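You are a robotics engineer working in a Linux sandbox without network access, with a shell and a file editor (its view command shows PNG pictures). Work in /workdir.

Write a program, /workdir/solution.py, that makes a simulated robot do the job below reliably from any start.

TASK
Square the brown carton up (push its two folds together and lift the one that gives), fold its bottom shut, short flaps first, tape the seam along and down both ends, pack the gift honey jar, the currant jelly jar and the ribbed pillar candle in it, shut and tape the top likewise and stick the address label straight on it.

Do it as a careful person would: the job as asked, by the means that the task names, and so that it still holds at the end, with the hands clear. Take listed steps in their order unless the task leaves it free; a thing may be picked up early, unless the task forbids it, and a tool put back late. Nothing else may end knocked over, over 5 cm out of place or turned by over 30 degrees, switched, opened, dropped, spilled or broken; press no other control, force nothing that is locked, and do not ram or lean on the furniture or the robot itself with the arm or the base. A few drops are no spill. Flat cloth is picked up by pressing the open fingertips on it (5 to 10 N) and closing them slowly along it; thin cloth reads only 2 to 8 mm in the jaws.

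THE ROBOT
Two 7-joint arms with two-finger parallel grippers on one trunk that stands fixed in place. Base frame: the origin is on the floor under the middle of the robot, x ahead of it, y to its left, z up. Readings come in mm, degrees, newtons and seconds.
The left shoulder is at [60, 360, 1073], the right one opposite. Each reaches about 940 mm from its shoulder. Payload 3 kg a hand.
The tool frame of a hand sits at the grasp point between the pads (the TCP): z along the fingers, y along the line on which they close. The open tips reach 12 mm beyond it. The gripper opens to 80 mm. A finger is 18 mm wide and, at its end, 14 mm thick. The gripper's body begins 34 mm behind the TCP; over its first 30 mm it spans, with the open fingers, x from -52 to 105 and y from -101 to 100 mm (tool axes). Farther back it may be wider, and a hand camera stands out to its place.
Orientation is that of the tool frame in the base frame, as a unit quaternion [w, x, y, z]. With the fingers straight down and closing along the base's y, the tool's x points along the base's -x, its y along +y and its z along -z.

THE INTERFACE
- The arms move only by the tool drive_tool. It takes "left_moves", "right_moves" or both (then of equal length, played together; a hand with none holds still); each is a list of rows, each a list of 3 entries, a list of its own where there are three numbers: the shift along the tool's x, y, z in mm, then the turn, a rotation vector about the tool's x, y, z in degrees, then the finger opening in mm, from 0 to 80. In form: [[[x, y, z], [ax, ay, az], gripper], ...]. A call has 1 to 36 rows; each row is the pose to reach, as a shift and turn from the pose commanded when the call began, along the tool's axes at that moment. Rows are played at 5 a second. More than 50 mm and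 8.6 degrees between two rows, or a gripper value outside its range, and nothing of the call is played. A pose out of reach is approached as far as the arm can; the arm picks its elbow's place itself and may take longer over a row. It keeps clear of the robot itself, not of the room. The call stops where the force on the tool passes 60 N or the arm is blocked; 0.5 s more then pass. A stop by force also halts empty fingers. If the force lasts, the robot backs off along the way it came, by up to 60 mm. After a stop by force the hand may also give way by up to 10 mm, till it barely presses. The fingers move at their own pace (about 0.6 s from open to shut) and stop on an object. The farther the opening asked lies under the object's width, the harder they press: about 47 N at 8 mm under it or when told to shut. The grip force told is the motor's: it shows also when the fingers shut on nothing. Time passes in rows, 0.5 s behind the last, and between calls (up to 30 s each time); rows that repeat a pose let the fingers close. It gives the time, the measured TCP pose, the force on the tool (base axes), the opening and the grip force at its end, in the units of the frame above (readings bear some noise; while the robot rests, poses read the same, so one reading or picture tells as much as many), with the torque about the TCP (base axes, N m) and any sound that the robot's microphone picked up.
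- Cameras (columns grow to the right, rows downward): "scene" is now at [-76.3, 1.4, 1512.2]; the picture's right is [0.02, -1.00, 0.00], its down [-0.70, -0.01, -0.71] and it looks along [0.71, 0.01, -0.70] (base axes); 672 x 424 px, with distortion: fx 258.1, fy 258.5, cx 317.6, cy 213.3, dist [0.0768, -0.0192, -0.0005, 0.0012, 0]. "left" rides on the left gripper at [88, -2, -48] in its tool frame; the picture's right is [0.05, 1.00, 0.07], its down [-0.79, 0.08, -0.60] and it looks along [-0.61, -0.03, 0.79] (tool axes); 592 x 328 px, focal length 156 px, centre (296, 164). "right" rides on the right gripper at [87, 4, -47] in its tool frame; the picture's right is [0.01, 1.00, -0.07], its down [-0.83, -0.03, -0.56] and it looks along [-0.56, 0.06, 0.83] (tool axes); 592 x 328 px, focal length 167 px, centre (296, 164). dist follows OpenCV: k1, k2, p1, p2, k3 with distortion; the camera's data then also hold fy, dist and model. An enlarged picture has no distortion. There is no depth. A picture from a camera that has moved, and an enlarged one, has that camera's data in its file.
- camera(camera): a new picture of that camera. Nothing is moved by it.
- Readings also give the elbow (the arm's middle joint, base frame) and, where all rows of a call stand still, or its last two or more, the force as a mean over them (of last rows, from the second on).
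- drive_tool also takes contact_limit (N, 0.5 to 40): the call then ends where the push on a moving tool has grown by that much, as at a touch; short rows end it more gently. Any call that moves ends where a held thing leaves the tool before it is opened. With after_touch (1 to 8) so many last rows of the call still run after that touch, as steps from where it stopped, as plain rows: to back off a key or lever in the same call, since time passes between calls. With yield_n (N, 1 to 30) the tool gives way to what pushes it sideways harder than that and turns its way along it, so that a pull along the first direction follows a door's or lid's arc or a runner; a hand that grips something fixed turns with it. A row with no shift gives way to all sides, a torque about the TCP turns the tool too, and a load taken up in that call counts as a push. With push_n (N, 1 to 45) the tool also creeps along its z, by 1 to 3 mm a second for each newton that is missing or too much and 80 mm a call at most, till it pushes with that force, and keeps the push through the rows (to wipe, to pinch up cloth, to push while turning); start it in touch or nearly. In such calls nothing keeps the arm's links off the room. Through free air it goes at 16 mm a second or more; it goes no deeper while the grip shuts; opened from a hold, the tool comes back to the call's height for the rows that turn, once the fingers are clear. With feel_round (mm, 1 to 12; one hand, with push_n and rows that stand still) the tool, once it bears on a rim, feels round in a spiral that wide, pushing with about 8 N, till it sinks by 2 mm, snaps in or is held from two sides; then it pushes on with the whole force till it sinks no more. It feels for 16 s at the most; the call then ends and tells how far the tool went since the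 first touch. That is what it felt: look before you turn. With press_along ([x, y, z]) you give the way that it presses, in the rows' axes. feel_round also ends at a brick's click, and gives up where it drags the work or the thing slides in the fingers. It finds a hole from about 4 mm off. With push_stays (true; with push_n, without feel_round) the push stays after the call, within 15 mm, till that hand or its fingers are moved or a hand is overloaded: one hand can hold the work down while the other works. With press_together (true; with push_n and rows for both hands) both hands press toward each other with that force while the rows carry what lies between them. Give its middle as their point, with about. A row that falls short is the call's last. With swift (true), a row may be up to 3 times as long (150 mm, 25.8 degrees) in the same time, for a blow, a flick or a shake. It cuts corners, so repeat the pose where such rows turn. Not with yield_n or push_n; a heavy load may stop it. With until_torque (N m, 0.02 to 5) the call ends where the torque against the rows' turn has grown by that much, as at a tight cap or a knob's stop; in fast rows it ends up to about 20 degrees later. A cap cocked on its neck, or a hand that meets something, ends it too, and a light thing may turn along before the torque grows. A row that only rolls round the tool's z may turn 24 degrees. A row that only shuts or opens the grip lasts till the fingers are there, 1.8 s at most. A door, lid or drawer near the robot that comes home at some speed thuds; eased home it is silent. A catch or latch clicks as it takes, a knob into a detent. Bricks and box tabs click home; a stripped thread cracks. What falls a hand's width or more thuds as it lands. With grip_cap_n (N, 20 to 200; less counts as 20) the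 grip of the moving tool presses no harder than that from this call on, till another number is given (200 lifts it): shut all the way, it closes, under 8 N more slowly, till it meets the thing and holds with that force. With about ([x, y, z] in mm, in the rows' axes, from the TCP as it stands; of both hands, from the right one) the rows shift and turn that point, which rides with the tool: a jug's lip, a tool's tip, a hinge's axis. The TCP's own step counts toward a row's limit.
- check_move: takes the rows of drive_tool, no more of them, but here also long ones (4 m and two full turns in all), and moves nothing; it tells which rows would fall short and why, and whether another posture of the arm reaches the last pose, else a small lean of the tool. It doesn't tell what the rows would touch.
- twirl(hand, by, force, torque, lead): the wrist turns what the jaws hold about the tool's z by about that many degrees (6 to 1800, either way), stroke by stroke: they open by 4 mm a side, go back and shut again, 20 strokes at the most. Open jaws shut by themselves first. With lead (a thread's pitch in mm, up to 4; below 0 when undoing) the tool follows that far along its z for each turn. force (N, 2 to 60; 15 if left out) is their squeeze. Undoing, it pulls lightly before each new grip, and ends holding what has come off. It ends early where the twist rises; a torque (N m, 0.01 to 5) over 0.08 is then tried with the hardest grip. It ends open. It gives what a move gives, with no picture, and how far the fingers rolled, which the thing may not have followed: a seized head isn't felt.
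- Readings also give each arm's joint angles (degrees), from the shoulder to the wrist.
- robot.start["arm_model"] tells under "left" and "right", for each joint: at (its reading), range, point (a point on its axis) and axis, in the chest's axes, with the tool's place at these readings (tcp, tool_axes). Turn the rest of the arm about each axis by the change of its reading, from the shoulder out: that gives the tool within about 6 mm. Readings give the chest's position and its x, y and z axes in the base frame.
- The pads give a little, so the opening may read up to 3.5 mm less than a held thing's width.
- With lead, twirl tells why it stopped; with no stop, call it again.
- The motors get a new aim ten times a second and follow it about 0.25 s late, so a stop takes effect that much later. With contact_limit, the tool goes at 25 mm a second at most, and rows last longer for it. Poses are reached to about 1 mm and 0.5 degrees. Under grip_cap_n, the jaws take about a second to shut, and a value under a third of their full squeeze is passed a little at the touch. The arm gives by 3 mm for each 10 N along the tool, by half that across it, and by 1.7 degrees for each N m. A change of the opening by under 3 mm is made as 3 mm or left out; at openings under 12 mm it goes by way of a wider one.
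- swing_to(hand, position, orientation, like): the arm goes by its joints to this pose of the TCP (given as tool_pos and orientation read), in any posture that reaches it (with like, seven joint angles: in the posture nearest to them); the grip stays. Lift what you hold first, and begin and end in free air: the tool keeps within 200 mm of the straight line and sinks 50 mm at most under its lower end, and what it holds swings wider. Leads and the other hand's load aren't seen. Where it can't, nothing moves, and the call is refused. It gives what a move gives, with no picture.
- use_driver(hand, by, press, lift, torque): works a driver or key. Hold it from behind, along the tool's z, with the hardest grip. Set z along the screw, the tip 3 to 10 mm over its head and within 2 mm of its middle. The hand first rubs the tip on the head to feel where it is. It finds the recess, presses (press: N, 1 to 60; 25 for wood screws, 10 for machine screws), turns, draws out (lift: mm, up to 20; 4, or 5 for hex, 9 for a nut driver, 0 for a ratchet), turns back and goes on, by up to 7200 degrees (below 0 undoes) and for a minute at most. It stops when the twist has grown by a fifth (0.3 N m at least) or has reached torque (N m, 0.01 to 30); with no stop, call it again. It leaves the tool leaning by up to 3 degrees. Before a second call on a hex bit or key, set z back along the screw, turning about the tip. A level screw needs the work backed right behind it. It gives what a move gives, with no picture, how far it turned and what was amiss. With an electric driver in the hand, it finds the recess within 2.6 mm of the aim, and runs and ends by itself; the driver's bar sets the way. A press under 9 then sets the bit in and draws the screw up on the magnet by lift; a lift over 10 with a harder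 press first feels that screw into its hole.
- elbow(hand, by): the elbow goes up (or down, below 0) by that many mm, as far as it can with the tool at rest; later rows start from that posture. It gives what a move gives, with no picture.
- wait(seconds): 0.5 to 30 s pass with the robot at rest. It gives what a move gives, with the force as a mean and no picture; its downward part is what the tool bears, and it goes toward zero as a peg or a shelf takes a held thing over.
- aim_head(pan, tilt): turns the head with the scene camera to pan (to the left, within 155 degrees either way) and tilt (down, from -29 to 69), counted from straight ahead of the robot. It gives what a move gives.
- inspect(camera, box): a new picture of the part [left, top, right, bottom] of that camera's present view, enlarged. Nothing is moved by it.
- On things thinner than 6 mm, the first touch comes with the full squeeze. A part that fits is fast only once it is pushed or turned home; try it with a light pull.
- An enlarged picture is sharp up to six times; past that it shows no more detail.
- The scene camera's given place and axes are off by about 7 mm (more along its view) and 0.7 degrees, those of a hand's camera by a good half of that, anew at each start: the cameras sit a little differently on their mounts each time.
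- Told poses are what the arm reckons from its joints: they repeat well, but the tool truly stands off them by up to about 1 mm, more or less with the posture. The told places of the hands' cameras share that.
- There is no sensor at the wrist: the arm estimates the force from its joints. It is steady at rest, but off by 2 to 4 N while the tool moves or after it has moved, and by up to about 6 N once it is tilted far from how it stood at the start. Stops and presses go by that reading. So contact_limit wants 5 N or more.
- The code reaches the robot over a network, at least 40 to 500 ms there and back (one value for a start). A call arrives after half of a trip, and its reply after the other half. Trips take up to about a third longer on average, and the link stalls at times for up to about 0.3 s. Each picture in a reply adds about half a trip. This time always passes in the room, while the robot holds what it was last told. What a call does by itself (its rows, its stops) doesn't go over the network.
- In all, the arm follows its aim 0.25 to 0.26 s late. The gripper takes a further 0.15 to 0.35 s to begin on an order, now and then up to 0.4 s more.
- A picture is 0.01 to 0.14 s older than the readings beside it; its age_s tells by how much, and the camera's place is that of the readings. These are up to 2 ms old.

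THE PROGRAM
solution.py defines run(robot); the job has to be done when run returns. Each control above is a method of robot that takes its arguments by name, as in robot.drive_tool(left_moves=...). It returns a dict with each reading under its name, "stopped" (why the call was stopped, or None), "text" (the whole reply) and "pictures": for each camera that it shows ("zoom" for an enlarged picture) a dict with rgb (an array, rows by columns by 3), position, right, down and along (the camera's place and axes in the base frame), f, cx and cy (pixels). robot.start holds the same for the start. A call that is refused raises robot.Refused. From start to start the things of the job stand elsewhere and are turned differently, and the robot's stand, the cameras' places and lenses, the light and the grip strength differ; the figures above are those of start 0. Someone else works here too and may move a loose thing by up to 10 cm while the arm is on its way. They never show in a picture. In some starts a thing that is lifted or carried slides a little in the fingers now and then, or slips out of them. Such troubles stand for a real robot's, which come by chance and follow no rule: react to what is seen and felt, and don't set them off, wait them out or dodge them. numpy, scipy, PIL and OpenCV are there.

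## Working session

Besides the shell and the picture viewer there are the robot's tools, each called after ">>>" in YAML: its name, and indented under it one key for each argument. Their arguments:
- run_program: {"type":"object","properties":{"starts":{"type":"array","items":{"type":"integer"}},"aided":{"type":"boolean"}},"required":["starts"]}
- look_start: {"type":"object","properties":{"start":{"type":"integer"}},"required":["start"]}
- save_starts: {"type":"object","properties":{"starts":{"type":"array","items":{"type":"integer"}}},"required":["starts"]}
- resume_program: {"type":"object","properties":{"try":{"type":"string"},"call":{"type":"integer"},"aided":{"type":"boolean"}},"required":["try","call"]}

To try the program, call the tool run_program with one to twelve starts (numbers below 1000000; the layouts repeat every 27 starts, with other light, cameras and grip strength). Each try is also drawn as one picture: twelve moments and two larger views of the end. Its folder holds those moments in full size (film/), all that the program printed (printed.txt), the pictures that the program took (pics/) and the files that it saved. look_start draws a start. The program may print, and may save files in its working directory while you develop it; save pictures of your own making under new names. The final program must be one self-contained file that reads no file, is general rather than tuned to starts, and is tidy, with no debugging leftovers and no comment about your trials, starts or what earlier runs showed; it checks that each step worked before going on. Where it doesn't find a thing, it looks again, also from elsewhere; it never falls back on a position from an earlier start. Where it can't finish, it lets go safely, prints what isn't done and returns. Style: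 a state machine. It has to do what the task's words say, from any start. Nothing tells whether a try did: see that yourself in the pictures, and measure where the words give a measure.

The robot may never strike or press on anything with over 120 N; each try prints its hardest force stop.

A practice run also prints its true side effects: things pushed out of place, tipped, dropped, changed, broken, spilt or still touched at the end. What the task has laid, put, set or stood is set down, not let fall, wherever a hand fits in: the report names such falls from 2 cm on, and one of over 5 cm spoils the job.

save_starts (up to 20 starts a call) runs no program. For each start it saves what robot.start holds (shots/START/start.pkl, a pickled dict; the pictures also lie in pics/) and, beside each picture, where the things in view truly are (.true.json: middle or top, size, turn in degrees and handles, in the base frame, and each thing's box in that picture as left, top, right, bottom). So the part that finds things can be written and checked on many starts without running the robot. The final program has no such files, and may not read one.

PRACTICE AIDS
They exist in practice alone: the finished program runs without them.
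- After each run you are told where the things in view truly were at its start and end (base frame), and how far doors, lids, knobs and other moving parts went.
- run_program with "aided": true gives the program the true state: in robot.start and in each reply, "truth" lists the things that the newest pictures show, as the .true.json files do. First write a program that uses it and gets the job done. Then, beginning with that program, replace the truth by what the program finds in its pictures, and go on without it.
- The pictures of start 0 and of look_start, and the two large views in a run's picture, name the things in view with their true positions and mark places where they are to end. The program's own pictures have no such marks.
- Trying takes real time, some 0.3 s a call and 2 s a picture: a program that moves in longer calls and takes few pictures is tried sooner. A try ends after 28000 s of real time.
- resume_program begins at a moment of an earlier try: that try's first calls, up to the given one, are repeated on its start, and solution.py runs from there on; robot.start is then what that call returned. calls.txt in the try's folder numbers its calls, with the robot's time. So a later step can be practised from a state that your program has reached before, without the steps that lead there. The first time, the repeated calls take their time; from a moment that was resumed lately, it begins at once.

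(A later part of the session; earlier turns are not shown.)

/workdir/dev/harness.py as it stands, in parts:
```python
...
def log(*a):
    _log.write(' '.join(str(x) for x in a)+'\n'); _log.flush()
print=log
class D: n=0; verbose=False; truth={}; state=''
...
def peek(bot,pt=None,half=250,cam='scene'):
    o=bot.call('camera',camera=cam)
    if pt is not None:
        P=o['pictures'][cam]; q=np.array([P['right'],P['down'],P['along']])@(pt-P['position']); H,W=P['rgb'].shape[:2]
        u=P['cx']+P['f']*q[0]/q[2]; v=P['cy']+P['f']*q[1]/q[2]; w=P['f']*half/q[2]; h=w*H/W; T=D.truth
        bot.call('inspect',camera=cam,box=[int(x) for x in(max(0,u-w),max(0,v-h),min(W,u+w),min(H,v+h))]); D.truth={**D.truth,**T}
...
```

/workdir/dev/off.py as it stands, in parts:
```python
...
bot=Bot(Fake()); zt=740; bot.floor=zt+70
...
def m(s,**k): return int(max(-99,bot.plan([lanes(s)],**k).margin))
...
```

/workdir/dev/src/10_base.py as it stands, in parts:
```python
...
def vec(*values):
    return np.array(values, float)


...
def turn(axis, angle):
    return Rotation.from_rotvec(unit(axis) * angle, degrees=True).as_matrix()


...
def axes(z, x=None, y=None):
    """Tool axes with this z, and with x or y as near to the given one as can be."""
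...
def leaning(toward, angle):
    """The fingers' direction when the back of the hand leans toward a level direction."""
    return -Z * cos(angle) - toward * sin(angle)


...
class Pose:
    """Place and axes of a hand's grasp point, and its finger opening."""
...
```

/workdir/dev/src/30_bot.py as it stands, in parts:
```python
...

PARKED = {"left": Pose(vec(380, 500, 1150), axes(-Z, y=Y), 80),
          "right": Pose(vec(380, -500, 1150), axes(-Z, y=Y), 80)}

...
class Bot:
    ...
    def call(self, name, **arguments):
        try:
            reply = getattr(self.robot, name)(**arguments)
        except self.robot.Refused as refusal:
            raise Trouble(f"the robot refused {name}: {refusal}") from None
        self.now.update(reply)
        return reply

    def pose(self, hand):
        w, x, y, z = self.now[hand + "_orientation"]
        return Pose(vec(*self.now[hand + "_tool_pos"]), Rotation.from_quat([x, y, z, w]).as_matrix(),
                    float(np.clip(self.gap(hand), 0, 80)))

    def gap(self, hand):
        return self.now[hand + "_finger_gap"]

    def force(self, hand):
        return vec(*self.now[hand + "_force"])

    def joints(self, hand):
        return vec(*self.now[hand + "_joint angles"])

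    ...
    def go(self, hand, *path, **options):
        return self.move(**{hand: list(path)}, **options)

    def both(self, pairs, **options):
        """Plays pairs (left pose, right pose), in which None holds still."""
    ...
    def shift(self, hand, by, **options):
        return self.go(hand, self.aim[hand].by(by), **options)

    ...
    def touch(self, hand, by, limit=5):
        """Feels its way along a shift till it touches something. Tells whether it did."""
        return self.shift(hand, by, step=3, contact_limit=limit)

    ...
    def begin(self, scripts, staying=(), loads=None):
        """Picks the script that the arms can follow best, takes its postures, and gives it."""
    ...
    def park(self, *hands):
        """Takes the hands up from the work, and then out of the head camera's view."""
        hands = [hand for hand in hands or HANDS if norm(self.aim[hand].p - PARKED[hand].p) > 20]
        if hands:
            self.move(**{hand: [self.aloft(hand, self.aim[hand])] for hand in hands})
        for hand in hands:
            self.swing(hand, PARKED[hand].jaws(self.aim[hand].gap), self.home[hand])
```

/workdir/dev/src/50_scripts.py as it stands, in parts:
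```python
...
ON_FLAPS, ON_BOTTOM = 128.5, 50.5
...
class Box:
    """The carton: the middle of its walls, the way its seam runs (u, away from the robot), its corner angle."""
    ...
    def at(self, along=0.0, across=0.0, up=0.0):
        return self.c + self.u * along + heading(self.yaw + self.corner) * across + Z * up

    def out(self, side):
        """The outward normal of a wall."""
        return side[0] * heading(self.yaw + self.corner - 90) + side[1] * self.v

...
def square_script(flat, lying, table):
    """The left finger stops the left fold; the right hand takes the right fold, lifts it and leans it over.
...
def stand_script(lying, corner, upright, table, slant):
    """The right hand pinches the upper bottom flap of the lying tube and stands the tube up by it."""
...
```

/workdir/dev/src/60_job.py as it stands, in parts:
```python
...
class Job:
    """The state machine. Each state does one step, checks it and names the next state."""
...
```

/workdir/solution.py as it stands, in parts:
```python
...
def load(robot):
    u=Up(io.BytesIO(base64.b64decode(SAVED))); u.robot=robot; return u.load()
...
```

View /tmp/m.png

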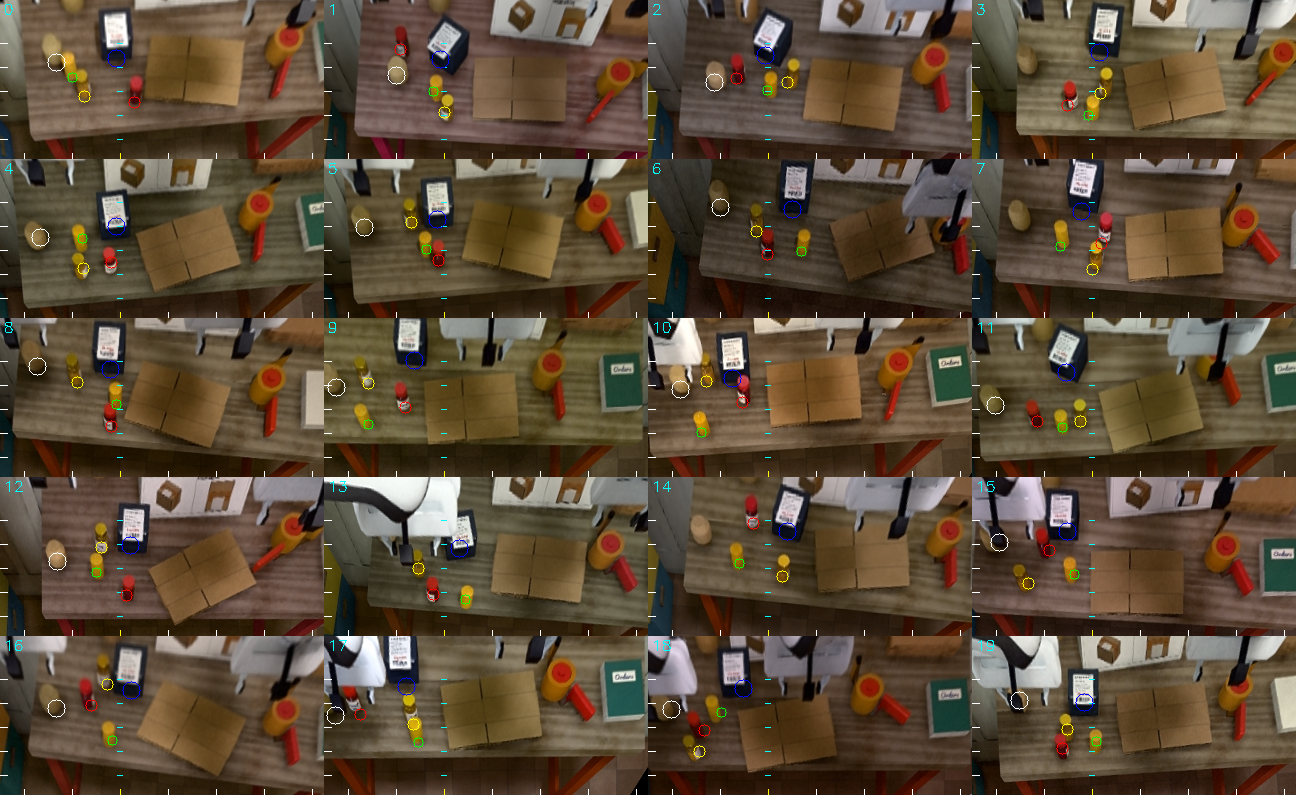

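```bash
cd /workdir/dev; cat > t4.py <<'E'
from off import *
zt=740; bot.floor=zt+60
for yaw in eval(sys.argv[1]):
    print('yaw',yaw,' y=-60..-300 ; square/stand')
    for x in(590,630,670,710,750):
        row=[]
        for y in(-60,-120,-180,-240,-300):
            L=Box(vec(x,y,zt),yaw); U=Box(vec(665,min(-150,y+60),zt+ON_FLAPS),-26)
            row.append(f"{m(square_script(L,L,zt)):3d}/{max(m(stand_script(L,88,U,zt,s)) for s in(10,25,40)):3d}")
        print('  ',x,'  '.join(row),flush=True)
E
python t4.py -100,-90,-80 > /tmp/a.txt & python t4.py -70,-60,-45 > /tmp/b.txt; wait; cat /tmp/a.txt /tmp/b.txt; cat ../runs/044*/log.txt | head -30
```

```text
yaw -100  y=-60..-300 ; square/stand
   590  22/-99   22/-99   22/-99   18/-99   15/-99
   630  22/-99   22/-88   21/-21   22/-10   14/  0
   670  22/-99   22/-64   22/-17   19/ -9  -25/  4
   710  21/-88   22/-31   19/-21  -20/-10  -75/  3
   750  22/-68   14/-22  -22/-18  -53/-10  -87/  3
yaw -90  y=-60..-300 ; square/stand
   590  22/-94   22/-46   22/-73   17/-99   11/-58
   630  22/-21   22/-21   22/-21   18/ -9   15/  3
   670  22/-21   22/-21   22/-17   19/  3  -68/  5
   710  22/-22   22/-17   21/-18    8/  7  -99/ 11
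   750  22/-22   22/-22    5/ -4  -34/  8  -99/ 17
yaw -80  y=-60..-300 ; square/stand
   590  22/-21   22/-22   22/-22   15/ -9    9/  3
   630  22/-18   22/  1   21/  2   16/  2   11/  3
   670  22/-16   22/  5   20/  8   16/  8   12/ 11
   710  22/  0   22/  9   19/ 14   15/ 15  -18/ 16
   750  22/  2   21/ 12   17/ 19  -14/ 21  -50/ 22
yaw -70  y=-60..-300 ; square/stand
   590  22/  1   22/  1   15/  0   13/  2   13/  5
   630  22/  7   22/  7   16/  8   11/  8   13/ 12
   670  22/ 12   22/ 13   18/ 13   13/ 15    8/ 18
   710  22/ 19   21/ 19   17/ 19   13/ 21  -29/ 22
   750  21/ 22   19/ 22   15/ 22    9/ 22  -33/ 22
yaw -60  y=-60..-300 ; square/stand
   590  19/  7   19/  6   20/  7   20/ 11   19/ 17
   630  22/ 14   18/ 14   17/ 14   17/ 17   15/ 22
   670  22/ 19   22/ 19   13/ 21   13/ 22   13/ 22
   710  17/ 22   19/ 22   13/ 22    9/ 22   -6/ 22
   750 -31/ 22  -30/ 22  -99/ 22  -97/ 22  -99/ 22
yaw -45  y=-60..-300 ; square/stand
   590  15/ 18   22/ 20   22/ 22   22/ 22   22/ 22
   630  21/ 22   22/ 22   22/ 22   22/ 22   22/ 22
   670 -16/ 22   -5/ 22   -4/ 22  -11/ 22  -17/ 22
   710 -99/ 22  -48/ 22  -48/ 22  -54/ 22  -56/ 22
   750 -94/ 22  -90/ 22  -89/ 22  -81/ 22  -99/ 22
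== survey @0 t=0
== square @4 t=4
 [14] square:10 r 648,-103,865 F0,-0,3 g80 STOP  row 5 (right hand): the force on the tool changed by as much as 
== stand_up @18 t=43
    lying  ('679,-167,732', -66.0, 0) ('640,-184,814', -66.0)
== spread @30 t=71
    stand  ('626,-220,859', -24.0, 90) ('660,-146,901', -24.0)
== fold_short @42 t=106
    stand frontB=-70 ('627,-219,859', -24.0, 90) ('661,-145,901', -24.0)
== fold_long @52 t=129
    stand frontB=-69 ('630,-221,859', -24.0, 90) ('662,-147,901', -24.0)
   plan 0/8 margin 22
 [56] swing:3 l 595,138,1061 F1,-0,-2 g80 r 380,-500,1150 F-0,-0,-0 g76
 [58] fold_long:4 l 737,75,932 F0,2,-0 g80 r 647,-190,981 F1,-0,-1 g76
 [59] fold_long:5 l 737,74,932 F0,2,0 g80 r 647,-189,917 F-1,-2,3 g75
 [60] fold_long:6 l 679,-56,920 F-0,-2,5 g80 r 648,-189,917 F1,-0,3 g76
 [61] fold_long:7 l 678,-59,904 F-1,-0,11 g80 r 647,-189,1035 F1,-1,-0 g76
 [62] fold_long:8 l 678,-59,904 F-2,0,12 g80 r 626,-387,931 F-0,-1,-0 g80
 [63] fold_long:9 l 678,-61,904 F-0,-4,10 g80 r 684,-255,903 F1,4,13 g80
 [64] fold_long:10 l 600,-80,1032 F1,0,-1 g59 r 684,-257,904 F-0,2,13 g80
 [65] fold_long:11 l 585,-115,922 F-1,3,7 g36 r 684,-257,904 F-0,1,13 g80
 [66] fold_long:12 l 586,-116,923 F2,1,7 g36 r 634,-368,1083 F-1,-0,-1 g80
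 [67] park:4 l 586,-116,923 F1,1,7 g36 r 633,-369,1083 F-1,-0,-1 g80
== fetch_gun @68 t=178
    stand backB=90 frontB=90 frontT=2 leftB=90 leftW=88 rightB=90 ('622,-223,859', -24.0, 90) ('656,-149,901', -24.0)
   gun [791.0, -439.0, 759.0] 8.0
== tape @80 t=197
   plan 0/6 margin 18

    ~~~~~~~~~~^^^^^^^^^^^^^^^^^^^^^^^^^^^^^^^^^^^^
```

```bash
cd /workdir; cat runs/063_start9/pics/473_zoom.json; echo; cat runs/063_start9/pics/472_scene.json; echo; grep -n "inspect" runs/063_start9/calls.txt | tail -5; python - <<'E'
import pickle
for n in range(0,20,2):
    s=pickle.load(open(f'shots/{n}/start.pkl','rb')); P=s['pictures']['scene']; print(n,s['head pan, tilt'],P['position'],P['f'],P['cx'],P['cy'],P['rgb'].shape,s['left_tool_pos'],s['right_tool_pos'])
E
ls -l --time-style=full-iso runs/062_start9/solution.py runs/062_start9/film.png runs/062_start9/st_* | cut -c30-
```

```text
{"position": [-75.8, 3.8, 1513.2], "right": [0.0429, -0.9991, 0.0], "down": [-0.6908, -0.0297, -0.7225], "along": [0.7218, 0.031, -0.6914], "f": 3660.2, "cx": 582.4, "cy": 688.5, "age_s": 0.086}
{"position": [-75.8, 3.8, 1513.2], "right": [0.0429, -0.9991, 0.0], "down": [-0.6908, -0.0297, -0.7225], "along": [0.7218, 0.031, -0.6914], "f": 311.9, "cx": 342.5, "cy": 203.7, "fy": 311.6, "dist": [0.0609, -0.0375, -0.0, 0.002, 0], "model": "radial", "age_s": 0.095}
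409:409 911.0 s inspect
411:411 911.6 s inspect
422:422 933.0 s inspect
425:425 937.5 s inspect
429:429 943.2 s inspect
0 [1.0, 44.4] [-7.6300e+01  1.4000e+00  1.5122e+03] 258.1 317.6 213.3 (424, 672, 3) [576.7, 244.9, 1077.7] [492.0, -325.2, 1099.4]
2 [-5.7, 40.7] [ -73.7   -9.1 1518. ] 269.0 336.7 224.7 (424, 672, 3) [641.7, 120.8, 1029.1] [521.1, -345.7, 1081.1]
4 [-6.0, 44.4] [ -76.8   -9.1 1512.2] 339.0 341.8 218.4 (424, 672, 3) [578.2, 164.2, 1061.7] [607.7, -259.0, 1107.1]
6 [-17.6, 43.0] [ -79.3  -26.9 1514.4] 287.1 346.5 220.4 (424, 672, 3) [677.3, 27.9, 1065.1] [495.0, -447.6, 1011.6]
8 [-0.3, 42.8] [-7.5000e+01 -4.0000e-01  1.5146e+03] 290.6 356.2 205.3 (424, 672, 3) [613.5, 250.8, 1019.1] [478.2, -227.3, 1101.4]
10 [7.6, 42.0] [ -75.2   12.  1515.9] 284.5 326.1 210.0 (424, 672, 3) [507.9, 276.3, 1015.2] [554.7, -194.8, 1047.1]
12 [-8.7, 44.3] [ -77.3  -13.2 1512.4] 311.9 325.7 216.5 (424, 672, 3) [555.0, 158.4, 1097.3] [452.4, -366.3, 1111.2]
14 [-5.1, 42.4] [ -75.    -7.9 1515.3] 253.5 336.4 211.1 (424, 672, 3) [417.4, 580.6, 1097.6] [494.4, -270.8, 1055.3]
16 [-5.0, 42.0] [ -74.6   -7.9 1516. ] 263.6 330.3 210.7 (424, 672, 3) [539.3, 203.9, 1056.4] [540.8, -381.5, 1022.3]
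18 [4.8, 42.3] [ -74.9    7.5 1515.4] 278.6 316.8 212.6 (424, 672, 3) [476.3, 250.9, 1037.1] [531.6, -111.2, 1022.0]
194 1970-01-01 00:00:00.000000000 +0000 runs/062_start9/film.png
403 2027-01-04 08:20:17.748438379 +0000 runs/062_start9/solution.py
843 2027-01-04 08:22:32.811145119 +0000 runs/062_start9/st_0297_fold_short.pkl
814 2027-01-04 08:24:07.540022793 +0000 runs/062_start9/st_0322_fold_long.pkl
861 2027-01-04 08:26:06.998160361 +0000 runs/062_start9/st_0353_fetch_gun.pkl
878 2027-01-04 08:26:59.048024500 +0000 runs/062_start9/st_0363_tape_start.pkl
779 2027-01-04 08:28:19.510165204 +0000 runs/062_start9/st_0381_tape_finish.pkl
787 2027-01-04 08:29:36.666749415 +0000 runs/062_start9/st_0396_tape_cut.pkl
779 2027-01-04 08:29:46.728155826 +0000 runs/062_start9/st_0399_return_gun.pkl
779 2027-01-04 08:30:30.840012136 +0000 runs/062_start9/st_0407_take_label.pkl
```

```bash
cd /workdir/dev; sed -i 's/vec(380, 500, 1150)/vec(400, 450, 1300)/; s/vec(380, -500, 1150)/vec(400, -450, 1300)/' src/30_bot.py
cat > x.py <<'E'
def survey(s):
    bot=s.bot; bot.park(); log(bot.joints('left'),bot.joints('right'))
    P=bot.call('camera',camera='scene')['pictures']['scene']; T=dict(D.truth); out={'scene':P,'tiles':[],'hands':[]}
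    Rm=np.array([P['right'],P['down'],P['along']]); f=s.eyes.flat(); zt=f.c[2]; mid=f.at(80)
    q=(np.array([[x,mid[1]+y,z] for x,z in((440,zt),(1000,zt+90)) for y in(-560,760)])-P['position'])@Rm.T
    uv=q[:,:2]/q[:,2:]*P['f']+[P['cx'],P['cy']]; lo=np.maximum(uv.min(0),0); hi=np.minimum(uv.max(0),[672,424]); log(lo,hi)
    for u in np.linspace(lo[0],hi[0]-168,math.ceil((hi[0]-lo[0])/160)):
        for v in np.linspace(lo[1],hi[1]-106,2):
            out['tiles'].append(bot.call('inspect',camera='scene',box=[int(u),int(v),int(u)+168,int(v)+106])['pictures']['zoom']); T.update(D.truth)
    R=axes(leaning(X,15),y=Y)
    sc=bot.begin([{'a':[(Pose(vec(560,130,920),R,80),Pose(vec(580,-380,920),turn(Z,-30)@R,80))]}]); bot.both(sc['a'],hold=3)
    def hand(h):
        peek(bot,bot.pose(h).p,150); out['hands'].append((h,bot.pose(h).p,bot.pose(h).R,bot.gap(h),bot.now['pictures']['zoom']))
    hand('left'); hand('right')
    bot.go('right',Pose(vec(mid[0],mid[1],900),turn(Z,-20)@axes(-Z,y=Y),80),Pose(vec(mid[0],mid[1],800),turn(Z,-20)@axes(-Z,y=Y),80),hold=2)
    bot.touch('right',-Z*70); log('touch',f'{bot.pose("right").p[2]-12-T["address label"]["centre"][2]+75:.1f}',bot.force('right'),T.get('brown carton left wall',{}).get('now')); hand('right')
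    bot.shift('right',Z*100)
    out['truth']=T; pickle.dump(out,open('survey.pkl','wb'))
    return 'done'
Job.survey=survey
E
python b.py
```

```text
(no output)
```

>>> run_program:
  starts: [0,6,7,13]
  aided: true

```text
start 0: the program ran to its end; ended at 21 s after 25 calls; force stops 0; side effects: none; picture: runs/067_start0/film.png
truly, at the start (base frame, mm): brown carton middle [772.0, -215.0, 745.0], turned -96.0 degrees; gift honey jar middle [678.0, 147.0, 778.0], turned 37.0 degrees; brown carton inside top [730.0, -211.0, 826.0], turned -96.0 degrees; currant jelly jar middle [652.0, -59.0, 778.0], turned 50.0 degrees; ribbed pillar candle middle [758.0, 200.0, 773.0], turned -77.0 degrees; address label middle [835.0, 16.0, 818.0], turned -85.0 degrees; brown carton back bottom flap middle [666.0, -365.0, 754.0], turned to 0.0 degrees (shut 90.0, open 0.0); parcel string ball middle [819.0, 265.0, 773.0], turned -55.0 degrees; brown carton right bottom flap middle [667.0, -395.0, 747.0], turned to -0.0 degrees (shut 90.0, open 0.0); brown carton front bottom flap middle [683.0, -206.0, 745.0], turned to 0.0 degrees (shut 90.0, open 0.0); brown carton left bottom flap middle [691.0, -176.0, 751.0], turned to 0.0 degrees (shut 90.0, open 0.0); brown carton back wall middle [755.0, -374.0, 754.0], turned to 178.0 degrees (shut 90.0, open 0.0)
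truly, at the end (base frame, mm): brown carton middle [772.0, -215.0, 745.0], turned -96.0 degrees; gift honey jar middle [678.0, 147.0, 778.0], turned 37.0 degrees; brown carton inside top [730.0, -211.0, 826.0], turned -96.0 degrees; currant jelly jar middle [652.0, -59.0, 778.0], turned 50.0 degrees; ribbed pillar candle middle [758.0, 200.0, 773.0], turned -77.0 degrees; address label middle [835.0, 16.0, 818.0], turned -85.0 degrees; brown carton back wall middle [755.0, -374.0, 754.0], turned to 178.0 degrees (shut 90.0, open 0.0); brown carton left wall middle [775.0, -185.0, 751.0], turned to 2.0 degrees (shut 90.0, open 0.0); brown carton back bottom flap middle [666.0, -365.0, 754.0], turned to 0.0 degrees (shut 90.0, open 0.0); brown carton back top flap middle [843.0, -384.0, 754.0], turned to 0.0 degrees (shut 90.0, open 0.0); brown carton front bottom flap middle [683.0, -206.0, 745.0], turned to 0.0 degrees (shut 90.0, open 0.0); brown carton front top flap middle [860.0, -225.0, 745.0], turned to 0.0 degrees (shut 90.0, open 0.0); brown carton left bottom flap middle [691.0, -176.0, 751.0], turned to 0.0 degrees (shut 90.0, open 0.0); brown carton left top flap middle [859.0, -195.0, 751.0], turned to 0.0 degrees (shut 90.0, open 0.0); brown carton right bottom flap middle [667.0, -395.0, 747.0], turned to -0.0 degrees (shut 90.0, open 0.0); parcel string ball middle [819.0, 265.0, 773.0], turned -55.0 degrees
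truly, parts that move: brown carton back bottom flap turns from 90 (shut) to 0 (open) degrees: 0 at the start, 0 to 0 on the way, 0 at the end; brown carton right bottom flap turns from 90 (shut) to 0 (open) degrees: -0 at the start, -0 to -0 on the way, -0 at the end; brown carton front bottom flap turns from 90 (shut) to 0 (open) degrees: 0 at the start, 0 to 0 on the way, 0 at the end; brown carton left bottom flap turns from 90 (shut) to 0 (open) degrees: 0 at the start, 0 to 0 on the way, 0 at the end; brown carton back wall turns from 90 (shut) to 0 (open) degrees: 178 at the start, 178 to 178 on the way, 178 at the end; brown carton back top flap turns from 90 (shut) to 0 (open) degrees: 0 at the start, 0 to 0 on the way, 0 at the end; brown carton left wall turns from 90 (shut) to 0 (open) degrees: 2 at the start, 2 to 2 on the way, 2 at the end; brown carton left top flap turns from 90 (shut) to 0 (open) degrees: 0 at the start, 0 to 0 on the way, 0 at the end

start 6: the program ran to its end; ended at 24 s after 25 calls; force stops 0; side effects: none; picture: runs/067_start6/film.png
truly, at the start (base frame, mm): brown carton middle [717.0, -391.0, 748.0], turned -71.0 degrees; gift honey jar middle [776.0, 47.0, 782.0], turned 165.0 degrees; brown carton inside top [677.0, -405.0, 830.0], turned -71.0 degrees; currant jelly jar middle [683.0, 3.0, 782.0], turned 177.0 degrees; ribbed pillar candle middle [695.0, -139.0, 777.0], turned 160.0 degrees; address label middle [871.0, -102.0, 822.0], turned -94.0 degrees; brown carton left bottom flap middle [626.0, -390.0, 755.0], turned to 0.0 degrees (shut 90.0, open 0.0); brown carton front bottom flap middle [633.0, -420.0, 748.0], turned to 0.0 degrees (shut 90.0, open 0.0); brown carton back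 bottom flap middle [685.0, -571.0, 758.0], turned to 0.0 degrees (shut 90.0, open 0.0); brown carton left wall middle [707.0, -363.0, 755.0], turned to 2.0 degrees (shut 90.0, open 0.0); label feeder middle [897.0, -104.0, 784.0], turned -94.0 degrees; brown carton back wall middle [769.0, -542.0, 758.0], turned to 178.0 degrees (shut 90.0, open 0.0); parcel string ball middle [876.0, 200.0, 777.0], turned -80.0 degrees; brown carton left top flap middle [787.0, -335.0, 755.0], turned to 0.0 degrees (shut 90.0, open 0.0); brown carton front top flap middle [801.0, -362.0, 748.0], turned to 0.0 degrees (shut 90.0, open 0.0); brown carton back top flap middle [853.0, -513.0, 758.0], turned to 0.0 degrees (shut 90.0, open 0.0)
truly, at the end (base frame, mm): brown carton middle [717.0, -391.0, 748.0], turned -71.0 degrees; gift honey jar middle [776.0, 47.0, 782.0], turned 165.0 degrees; brown carton inside top [677.0, -405.0, 830.0], turned -71.0 degrees; currant jelly jar middle [683.0, 3.0, 782.0], turned 177.0 degrees; ribbed pillar candle middle [695.0, -139.0, 777.0], turned 160.0 degrees; address label middle [871.0, -102.0, 822.0], turned -94.0 degrees; brown carton back wall middle [769.0, -542.0, 758.0], turned to 178.0 degrees (shut 90.0, open 0.0); brown carton left wall middle [707.0, -363.0, 755.0], turned to 2.0 degrees (shut 90.0, open 0.0); brown carton back top flap middle [853.0, -513.0, 758.0], turned to 0.0 degrees (shut 90.0, open 0.0); brown carton back bottom flap middle [685.0, -571.0, 758.0], turned to 0.0 degrees (shut 90.0, open 0.0); brown carton front top flap middle [801.0, -362.0, 748.0], turned to 0.0 degrees (shut 90.0, open 0.0); brown carton front bottom flap middle [633.0, -420.0, 748.0], turned to 0.0 degrees (shut 90.0, open 0.0);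 brown carton left top flap middle [787.0, -335.0, 755.0], turned to 0.0 degrees (shut 90.0, open 0.0); brown carton left bottom flap middle [627.0, -391.0, 755.0], turned to 0.0 degrees (shut 90.0, open 0.0); red tape gun middle [738.0, -748.0, 776.0], turned 8.0 degrees; carton leaflet middle [1076.0, -395.0, 879.0], turned -92.0 degrees
truly, parts that move: brown carton left bottom flap turns from 90 (shut) to 0 (open) degrees: 0 at the start, 0 to 0 on the way, 0 at the end; brown carton front bottom flap turns from 90 (shut) to 0 (open) degrees: 0 at the start, 0 to 0 on the way, 0 at the end; brown carton back bottom flap turns from 90 (shut) to 0 (open) degrees: 0 at the start, 0 to 0 on the way, 0 at the end; brown carton left wall turns from 90 (shut) to 0 (open) degrees: 2 at the start, 2 to 2 on the way, 2 at the end; brown carton back wall turns from 90 (shut) to 0 (open) degrees: 178 at the start, 178 to 178 on the way, 178 at the end; brown carton left top flap turns from 90 (shut) to 0 (open) degrees: 0 at the start, 0 to 0 on the way, 0 at the end; brown carton front top flap turns from 90 (shut) to 0 (open) degrees: 0 at the start, 0 to 0 on the way, 0 at the end; brown carton back top flap turns from 90 (shut) to 0 (open) degrees: 0 at the start, 0 to 0 on the way, 0 at the end

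start 7: the program ran to its end; ended at 22 s after 25 calls; force stops 0; side effects: none; picture: runs/067_start7/film.png
truly, at the start (base frame, mm): gift honey jar middle [621.0, -4.0, 783.0], turned 41.0 degrees; brown carton inside top [644.0, -236.0, 832.0], turned -86.0 degrees; currant jelly jar middle [726.0, -41.0, 783.0], turned -114.0 degrees; ribbed pillar candle middle [714.0, 130.0, 778.0], turned -4.0 degrees; address label middle [861.0, 44.0, 823.0], turned -103.0 degrees; brown carton back bottom flap middle [608.0, -399.0, 759.0], turned to 0.0 degrees (shut 90.0, open 0.0); brown carton back wall middle [696.0, -393.0, 759.0], turned to 178.0 degrees (shut 90.0, open 0.0); brown carton front bottom flap middle [598.0, -239.0, 750.0], turned to 0.0 degrees (shut 90.0, open 0.0); brown carton left bottom flap middle [600.0, -209.0, 757.0], turned to 0.0 degrees (shut 90.0, open 0.0); brown carton right bottom flap middle [614.0, -429.0, 753.0], turned to -0.0 degrees (shut 90.0, open 0.0); brown carton left wall middle [684.0, -204.0, 757.0], turned to 2.0 degrees (shut 90.0, open 0.0); brown carton back top flap middle [785.0, -387.0, 759.0], turned to 0.0 degrees (shut 90.0, open 0.0); brown carton front top flap middle [775.0, -228.0, 750.0], turned to 0.0 degrees (shut 90.0, open 0.0); brown carton left top flap middle [769.0, -198.0, 757.0], turned to 0.0 degrees (shut 90.0, open 0.0); red tape gun middle [716.0, -586.0, 777.0], turned 40.0 degrees
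truly, at the end (base frame, mm): brown carton middle [686.0, -234.0, 750.0], turned -86.0 degrees; gift honey jar middle [621.0, -4.0, 783.0], turned 41.0 degrees; brown carton inside top [644.0, -236.0, 832.0], turned -86.0 degrees; currant jelly jar middle [726.0, -41.0, 783.0], turned -114.0 degrees; ribbed pillar candle middle [714.0, 130.0, 778.0], turned -4.0 degrees; address label middle [861.0, 44.0, 823.0], turned -103.0 degrees; brown carton back wall middle [697.0, -393.0, 759.0], turned to 178.0 degrees (shut 90.0, open 0.0); brown carton left wall middle [684.0, -204.0, 757.0], turned to 2.0 degrees (shut 90.0, open 0.0); brown carton back bottom flap middle [608.0, -399.0, 759.0], turned to 0.0 degrees (shut 90.0, open 0.0); brown carton back top flap middle [785.0, -387.0, 759.0], turned to 0.0 degrees (shut 90.0, open 0.0); brown carton front bottom flap middle [598.0, -239.0, 750.0], turned to 0.0 degrees (shut 90.0, open 0.0); brown carton front top flap middle [775.0, -228.0, 750.0], turned to 0.0 degrees (shut 90.0, open 0.0); brown carton left bottom flap middle [600.0, -209.0, 757.0], turned to 0.0 degrees (shut 90.0, open 0.0); brown carton left top flap middle [769.0, -198.0, 757.0], turned to 0.0 degrees (shut 90.0, open 0.0); brown carton right bottom flap middle [614.0, -429.0, 753.0], turned to -0.0 degrees (shut 90.0, open 0.0); red tape gun middle [716.0, -586.0, 777.0], turned 40.0 degrees
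truly, parts that move: brown carton back bottom flap turns from 90 (shut) to 0 (open) degrees: 0 at the start, 0 to 0 on the way, 0 at the end; brown carton back wall turns from 90 (shut) to 0 (open) degrees: 178 at the start, 178 to 178 on the way, 178 at the end; brown carton front bottom flap turns from 90 (shut) to 0 (open) degrees: 0 at the start, 0 to 0 on the way, 0 at the end; brown carton left bottom flap turns from 90 (shut) to 0 (open) degrees: 0 at the start, 0 to 0 on the way, 0 at the end; brown carton right bottom flap turns from 90 (shut) to 0 (open) degrees: -0 at the start, -0 to -0 on the way, -0 at the end; brown carton left wall turns from 90 (shut) to 0 (open) degrees: 2 at the start, 2 to 2 on the way, 2 at the end; brown carton back top flap turns from 90 (shut) to 0 (open) degrees: 0 at the start, 0 to 0 on the way, 0 at the end; brown carton front top flap turns from 90 (shut) to 0 (open) degrees: 0 at the start, 0 to 0 on the way, 0 at the end

start 13: the program ran to its end; ended at 30 s after 25 calls; force stops 0; side effects: none; picture: runs/067_start13/film.png
truly, at the start (base frame, mm): gift honey jar middle [698.0, 105.0, 773.0], turned 61.0 degrees; brown carton inside top [683.0, -311.0, 821.0], turned -97.0 degrees; currant jelly jar middle [591.0, 45.0, 773.0], turned -144.0 degrees; ribbed pillar candle middle [569.0, -91.0, 768.0], turned -152.0 degrees; address label middle [782.0, -66.0, 813.0], turned -80.0 degrees; brown carton back bottom flap middle [616.0, -464.0, 749.0], turned to 0.0 degrees (shut 90.0, open 0.0); brown carton right bottom flap middle [616.0, -494.0, 742.0], turned to -0.0 degrees (shut 90.0, open 0.0); brown carton front bottom flap middle [636.0, -305.0, 740.0], turned to 0.0 degrees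 (shut 90.0, open 0.0); brown carton back wall middle [704.0, -475.0, 749.0], turned to 178.0 degrees (shut 90.0, open 0.0); brown carton left bottom flap middle [644.0, -276.0, 746.0], turned to 0.0 degrees (shut 90.0, open 0.0); brown carton left wall middle [728.0, -286.0, 746.0], turned to 2.0 degrees (shut 90.0, open 0.0); brown carton back top flap middle [793.0, -486.0, 749.0], turned to 0.0 degrees (shut 90.0, open 0.0)
truly, at the end (base frame, mm): brown carton middle [724.0, -316.0, 740.0], turned -97.0 degrees; gift honey jar middle [698.0, 105.0, 773.0], turned 61.0 degrees; brown carton inside top [683.0, -311.0, 821.0], turned -97.0 degrees; currant jelly jar middle [591.0, 45.0, 773.0], turned -144.0 degrees; ribbed pillar candle middle [569.0, -91.0, 768.0], turned -152.0 degrees; address label middle [782.0, -66.0, 813.0], turned -80.0 degrees; brown carton back wall middle [704.0, -475.0, 749.0], turned to 178.0 degrees (shut 90.0, open 0.0); brown carton left wall middle [728.0, -286.0, 746.0], turned to 2.0 degrees (shut 90.0, open 0.0); brown carton back top flap middle [793.0, -486.0, 749.0], turned to 0.0 degrees (shut 90.0, open 0.0); brown carton back bottom flap middle [616.0, -464.0, 749.0], turned to 0.0 degrees (shut 90.0, open 0.0); brown carton front top flap middle [812.0, -327.0, 740.0], turned to 0.0 degrees (shut 90.0, open 0.0); brown carton front bottom flap middle [636.0, -305.0, 740.0], turned to 0.0 degrees (shut 90.0, open 0.0); brown carton left top flap middle [812.0, -297.0, 746.0], turned to 0.0 degrees (shut 90.0, open 0.0); brown carton left bottom flap middle [644.0, -276.0, 746.0], turned to 0.0 degrees (shut 90.0, open 0.0); brown carton right bottom flap middle [616.0, -494.0, 742.0], turned to -0.0 degrees (shut 90.0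, open 0.0); red tape gun middle [736.0, -683.0, 767.0], turned 27.0 degrees
truly, parts that move: brown carton back bottom flap turns from 90 (shut) to 0 (open) degrees: 0 at the start, 0 to 0 on the way, 0 at the end; brown carton right bottom flap turns from 90 (shut) to 0 (open) degrees: -0 at the start, -0 to -0 on the way, -0 at the end; brown carton front bottom flap turns from 90 (shut) to 0 (open) degrees: 0 at the start, 0 to 0 on the way, 0 at the end; brown carton back wall turns from 90 (shut) to 0 (open) degrees: 178 at the start, 178 to 178 on the way, 178 at the end; brown carton left bottom flap turns from 90 (shut) to 0 (open) degrees: 0 at the start, 0 to 0 on the way, 0 at the end; brown carton left wall turns from 90 (shut) to 0 (open) degrees: 2 at the start, 2 to 2 on the way, 2 at the end; brown carton back top flap turns from 90 (shut) to 0 (open) degrees: 0 at the start, 0 to 0 on the way, 0 at the end; brown carton left top flap turns from 90 (shut) to 0 (open) degrees: 0 at the start, 0 to 0 on the way, 0 at the end
```

```bash
cd /workdir/runs; for d in $(ls | tail -4); do echo $d; cat $d/log.txt; ls -l --time-style=full-iso $d/st_* | cut -c40-; done; cd ../dev; python mont.py -c 3 -w 500 'pics/*zoom.png'
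```

```text
067_start0
== survey @0 t=0
[-15. -34.   0. 117.   0.  97. -15.] [-15. -34.   0. 118.   0.  96. -15.]
[189. 157.] [567. 271.]
touch 13.2 [0. 2. 1.] None
== done @23 t=21
    end leftW=2 ('772,-215,745', -96.0, 0) ('730,-211,826', -96.0)
4 08:58:22.807558319 +0000 067_start0/st_0000_survey.pkl
4 08:58:48.693991346 +0000 067_start0/st_0023_done.pkl
067_start13
== survey @0 t=0
[ 23. -39. -24. 117. -15.  99.   2.] [-15. -34.  -0. 118.   0.  96. -15.]
[158. 134.] [569. 310.]
touch 13.2 [1. 1. 2.] None
== done @23 t=29
    end leftW=2 ('724,-316,740', -97.0, 0) ('683,-311,821', -97.0)
4 08:58:20.154946037 +0000 067_start13/st_0000_survey.pkl
4 08:58:52.453737842 +0000 067_start13/st_0023_done.pkl
067_start6
== survey @0 t=0
[-15. -34.  -0. 118.   0.  97. -15.] [-15. -34.   0. 117.   0.  97. -15.]
[184. 138.] [553. 323.]
touch 12.8 [ 0. -0.  1.] None
== done @23 t=24
    end leftW=2 ('717,-391,748', -71.0, 0) ('677,-405,830', -71.0)
4 08:58:22.951849421 +0000 067_start6/st_0000_survey.pkl
4 08:58:52.530232199 +0000 067_start6/st_0023_done.pkl
067_start7
== survey @0 t=0
[ 10. -36. -16. 117.  -9.  98.  -4.] [-15. -34.   0. 118.   0.  96. -15.]
[146. 152.] [620. 307.]
touch 13.3 [-3. -2.  0.] None
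== done @23 t=22
    end leftW=2 ('686,-234,750', -86.0, 0) ('644,-236,832', -86.0)
4 08:58:24.679242348 +0000 067_start7/st_0000_survey.pkl
4 08:58:53.663634020 +0000 067_start7/st_0023_done.pkl
/workdir/runs/067_start7 (1500, 1252) ['006_zoom.png', '007_zoom.png', '008_zoom.png', '009_zoom.png', '010_zoom.png', '011_zoom.png', '017_zoom.png', '019_zoom.png', '024_zoom.png', '027_zoom.png']
```

View /tmp/m.png

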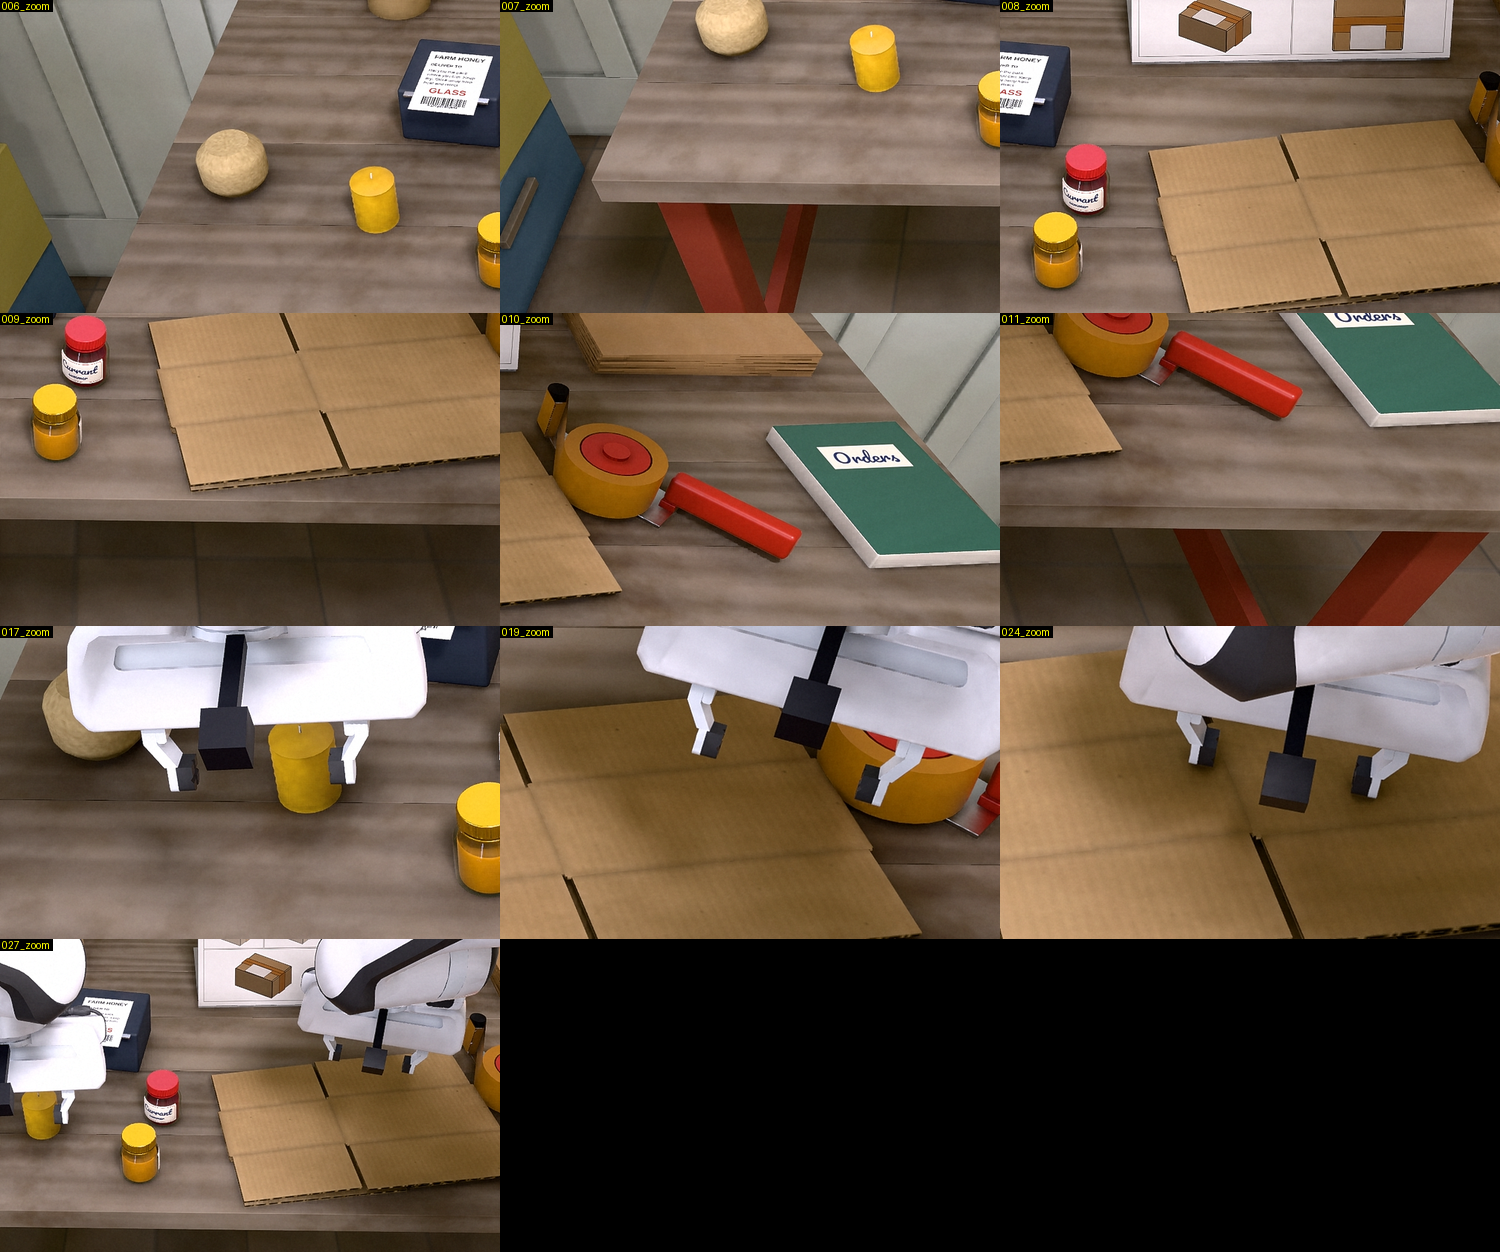

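```bash
cd /workdir/dev
cat > t4.py <<'E'
from off import *
ims=[]
for n in(0,6,7,13):
    S=pickle.load(open(f'/workdir/runs/067_start{n}/survey.pkl','rb')); row=[]
    for h,p,R,g,P in S['hands']:
        q=np.array([P['right'],P['down'],P['along']])@(p-P['position']); u,v=(q[:2]/q[2]*P['f']+[P['cx'],P['cy']]).astype(int)
        row.append(cv2.resize(P['rgb'][v-85:v+75,u-165:u+165],None,fx=1.5,fy=1.5,interpolation=cv2.INTER_CUBIC))
    ims.append(np.hstack(row))
cv2.imwrite('/tmp/m.png',np.vstack(ims)[:,:,::-1])
E
python t4.py
```

```text
(no output)
```

View /tmp/m.png

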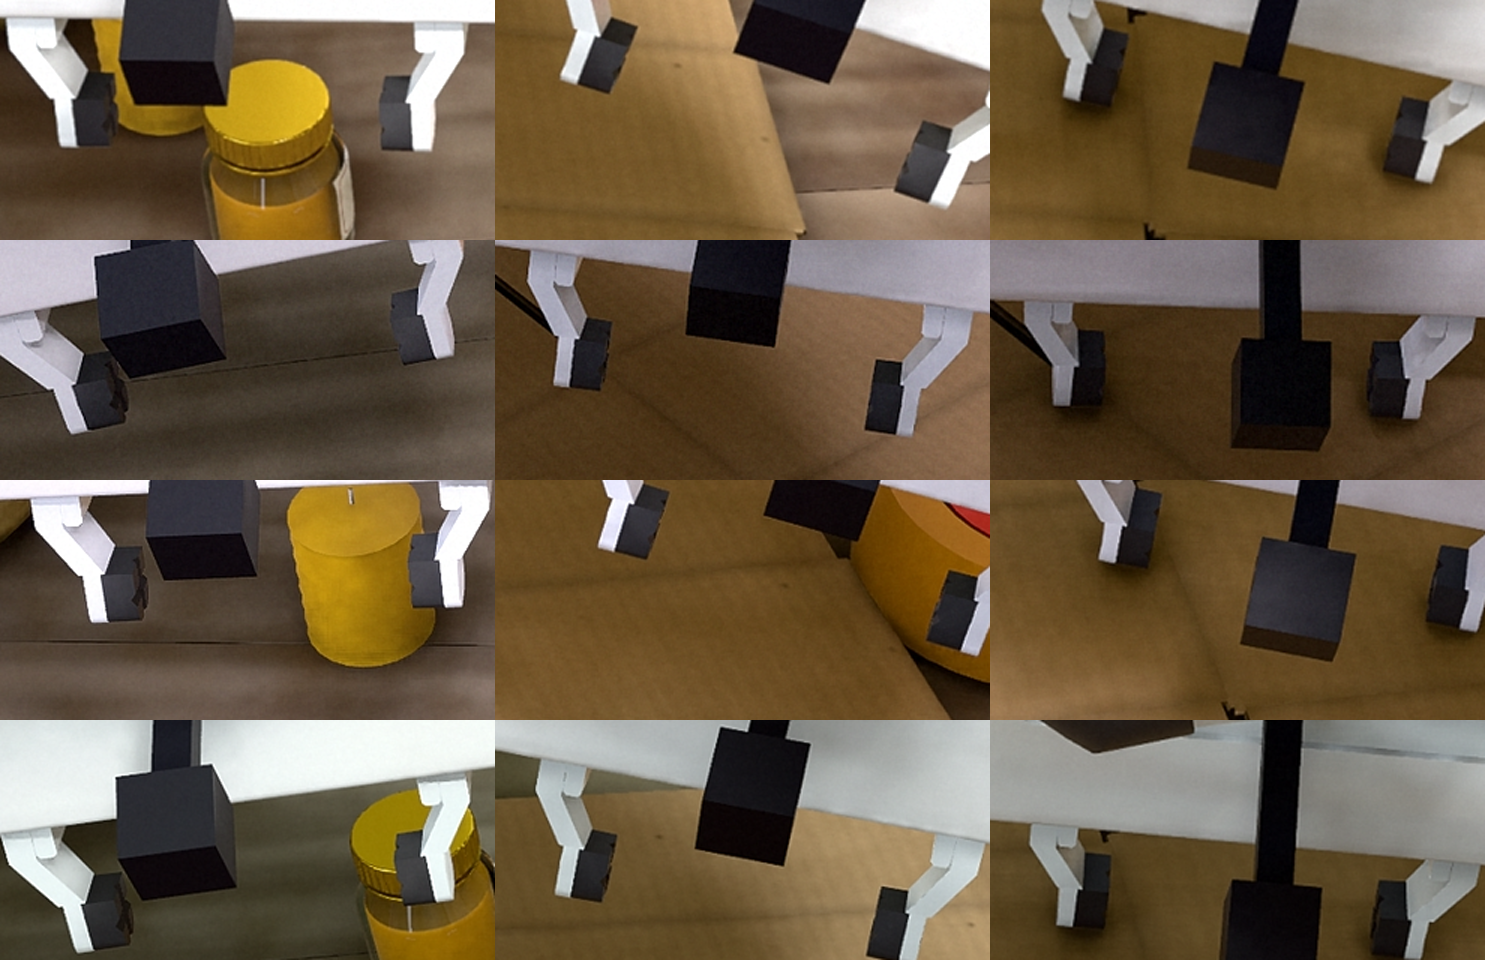

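>>> save_starts:
  starts: [27,55,83,111,139,167,195,223,2708,5409,8110,27011,54012,81013,270014,540015]

```text
shots/27: start.pkl, pics/000_scene.true.json, pics/000_right.true.json, pics/000_left.true.json
shots/55: start.pkl, pics/000_scene.true.json, pics/000_right.true.json, pics/000_left.true.json
shots/83: start.pkl, pics/000_scene.true.json, pics/000_right.true.json, pics/000_left.true.json
shots/111: start.pkl, pics/000_scene.true.json, pics/000_right.true.json, pics/000_left.true.json
shots/139: start.pkl, pics/000_scene.true.json, pics/000_right.true.json, pics/000_left.true.json
shots/167: start.pkl, pics/000_scene.true.json, pics/000_right.true.json, pics/000_left.true.json
shots/195: start.pkl, pics/000_scene.true.json, pics/000_right.true.json, pics/000_left.true.json
shots/223: start.pkl, pics/000_scene.true.json, pics/000_right.true.json, pics/000_left.true.json
shots/2708: start.pkl, pics/000_scene.true.json, pics/000_right.true.json, pics/000_left.true.json
shots/5409: start.pkl, pics/000_scene.true.json, pics/000_right.true.json, pics/000_left.true.json
shots/8110: start.pkl, pics/000_scene.true.json, pics/000_right.true.json, pics/000_left.true.json
shots/27011: start.pkl, pics/000_scene.true.json, pics/000_right.true.json, pics/000_left.true.json
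shots/54012: start.pkl, pics/000_scene.true.json, pics/000_right.true.json, pics/000_left.true.json
shots/81013: start.pkl, pics/000_scene.true.json, pics/000_right.true.json, pics/000_left.true.json
shots/270014: start.pkl, pics/000_scene.true.json, pics/000_right.true.json, pics/000_left.true.json
shots/540015: start.pkl, pics/000_scene.true.json, pics/000_right.true.json, pics/000_left.true.json
```

```bash
cd /workdir/dev; cat > t4.py <<'E'
import json
def T(n):
    d=json.load(open(f'/workdir/shots/{n}/pics/000_scene.true.json')); d=d if isinstance(d,list) else d.get('things',d); return {t['name']:t for t in d}
def line(n):
    t=T(n); c=t['brown carton inside']
    return f"{[int(x) for x in c['top']]} {c['yaw']:.0f} "+' '.join(f"{k.split()[-2][:3]} {int(t[k]['centre'][0])},{int(t[k]['centre'][1])}" for k in('gift honey jar','currant jelly jar','ribbed pillar candle','address label','red tape gun') if k in t)
for n in [27, 55, 83, 111, 139, 167, 195, 223, 2708, 5409, 8110, 27011, 54012, 81013, 270014, 540015]: print(n%27,line(n))
E
python t4.py
```

```text
0 [730, -211, 826] -96 hon 677,147 jel 652,-59 pil 758,200 add 835,16
1 [677, -214, 827] -92 hon 610,0 jel 874,180 pil 697,44 add 831,14
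2 [654, -247, 833] -98 hon 735,-84 jel 754,133 pil 701,3 add 849,10
3 [639, -245, 823] -79 hon 690,-37 jel 639,101 pil 598,13 add 861,-31
4 [665, -223, 823] -73 hon 625,153 jel 647,36 pil 747,155 add 799,15
5 [729, -196, 831] -103 hon 814,135 jel 656,23 pil 703,75 add 830,26
6 [677, -405, 830] -71 hon 776,47 jel 683,3 pil 695,-139 add 871,-102
7 [644, -236, 832] -86 hon 621,-4 jel 726,-41 pil 714,130 add 861,44
8 [691, -146, 832] -109 hon 812,178 jel 626,36 pil 718,15 add 864,39
9 [646, -42, 814] -86 hon 807,313 jel 709,159 pil 638,315 add 903,125 tap 791,-439
10 [709, -101, 823] -85 hon 816,256 jel 730,106 pil 603,277 add 827,146
11 [629, -169, 814] -75 hon 650,47 jel 648,228 pil 624,122 add 855,105
12 [591, -281, 831] -63 hon 785,79 jel 586,-28 pil 683,98 add 793,-45
13 [683, -311, 821] -97 hon 698,105 jel 591,45 pil 569,-91 add 782,-66 tap 736,-683
14 [696, -310, 815] -87 hon 664,-61 jel 886,61 pil 720,119 add 851,-83
15 [605, -113, 820] -91 hon 637,263 jel 774,178 pil 675,74 add 853,103 tap 715,-551
```

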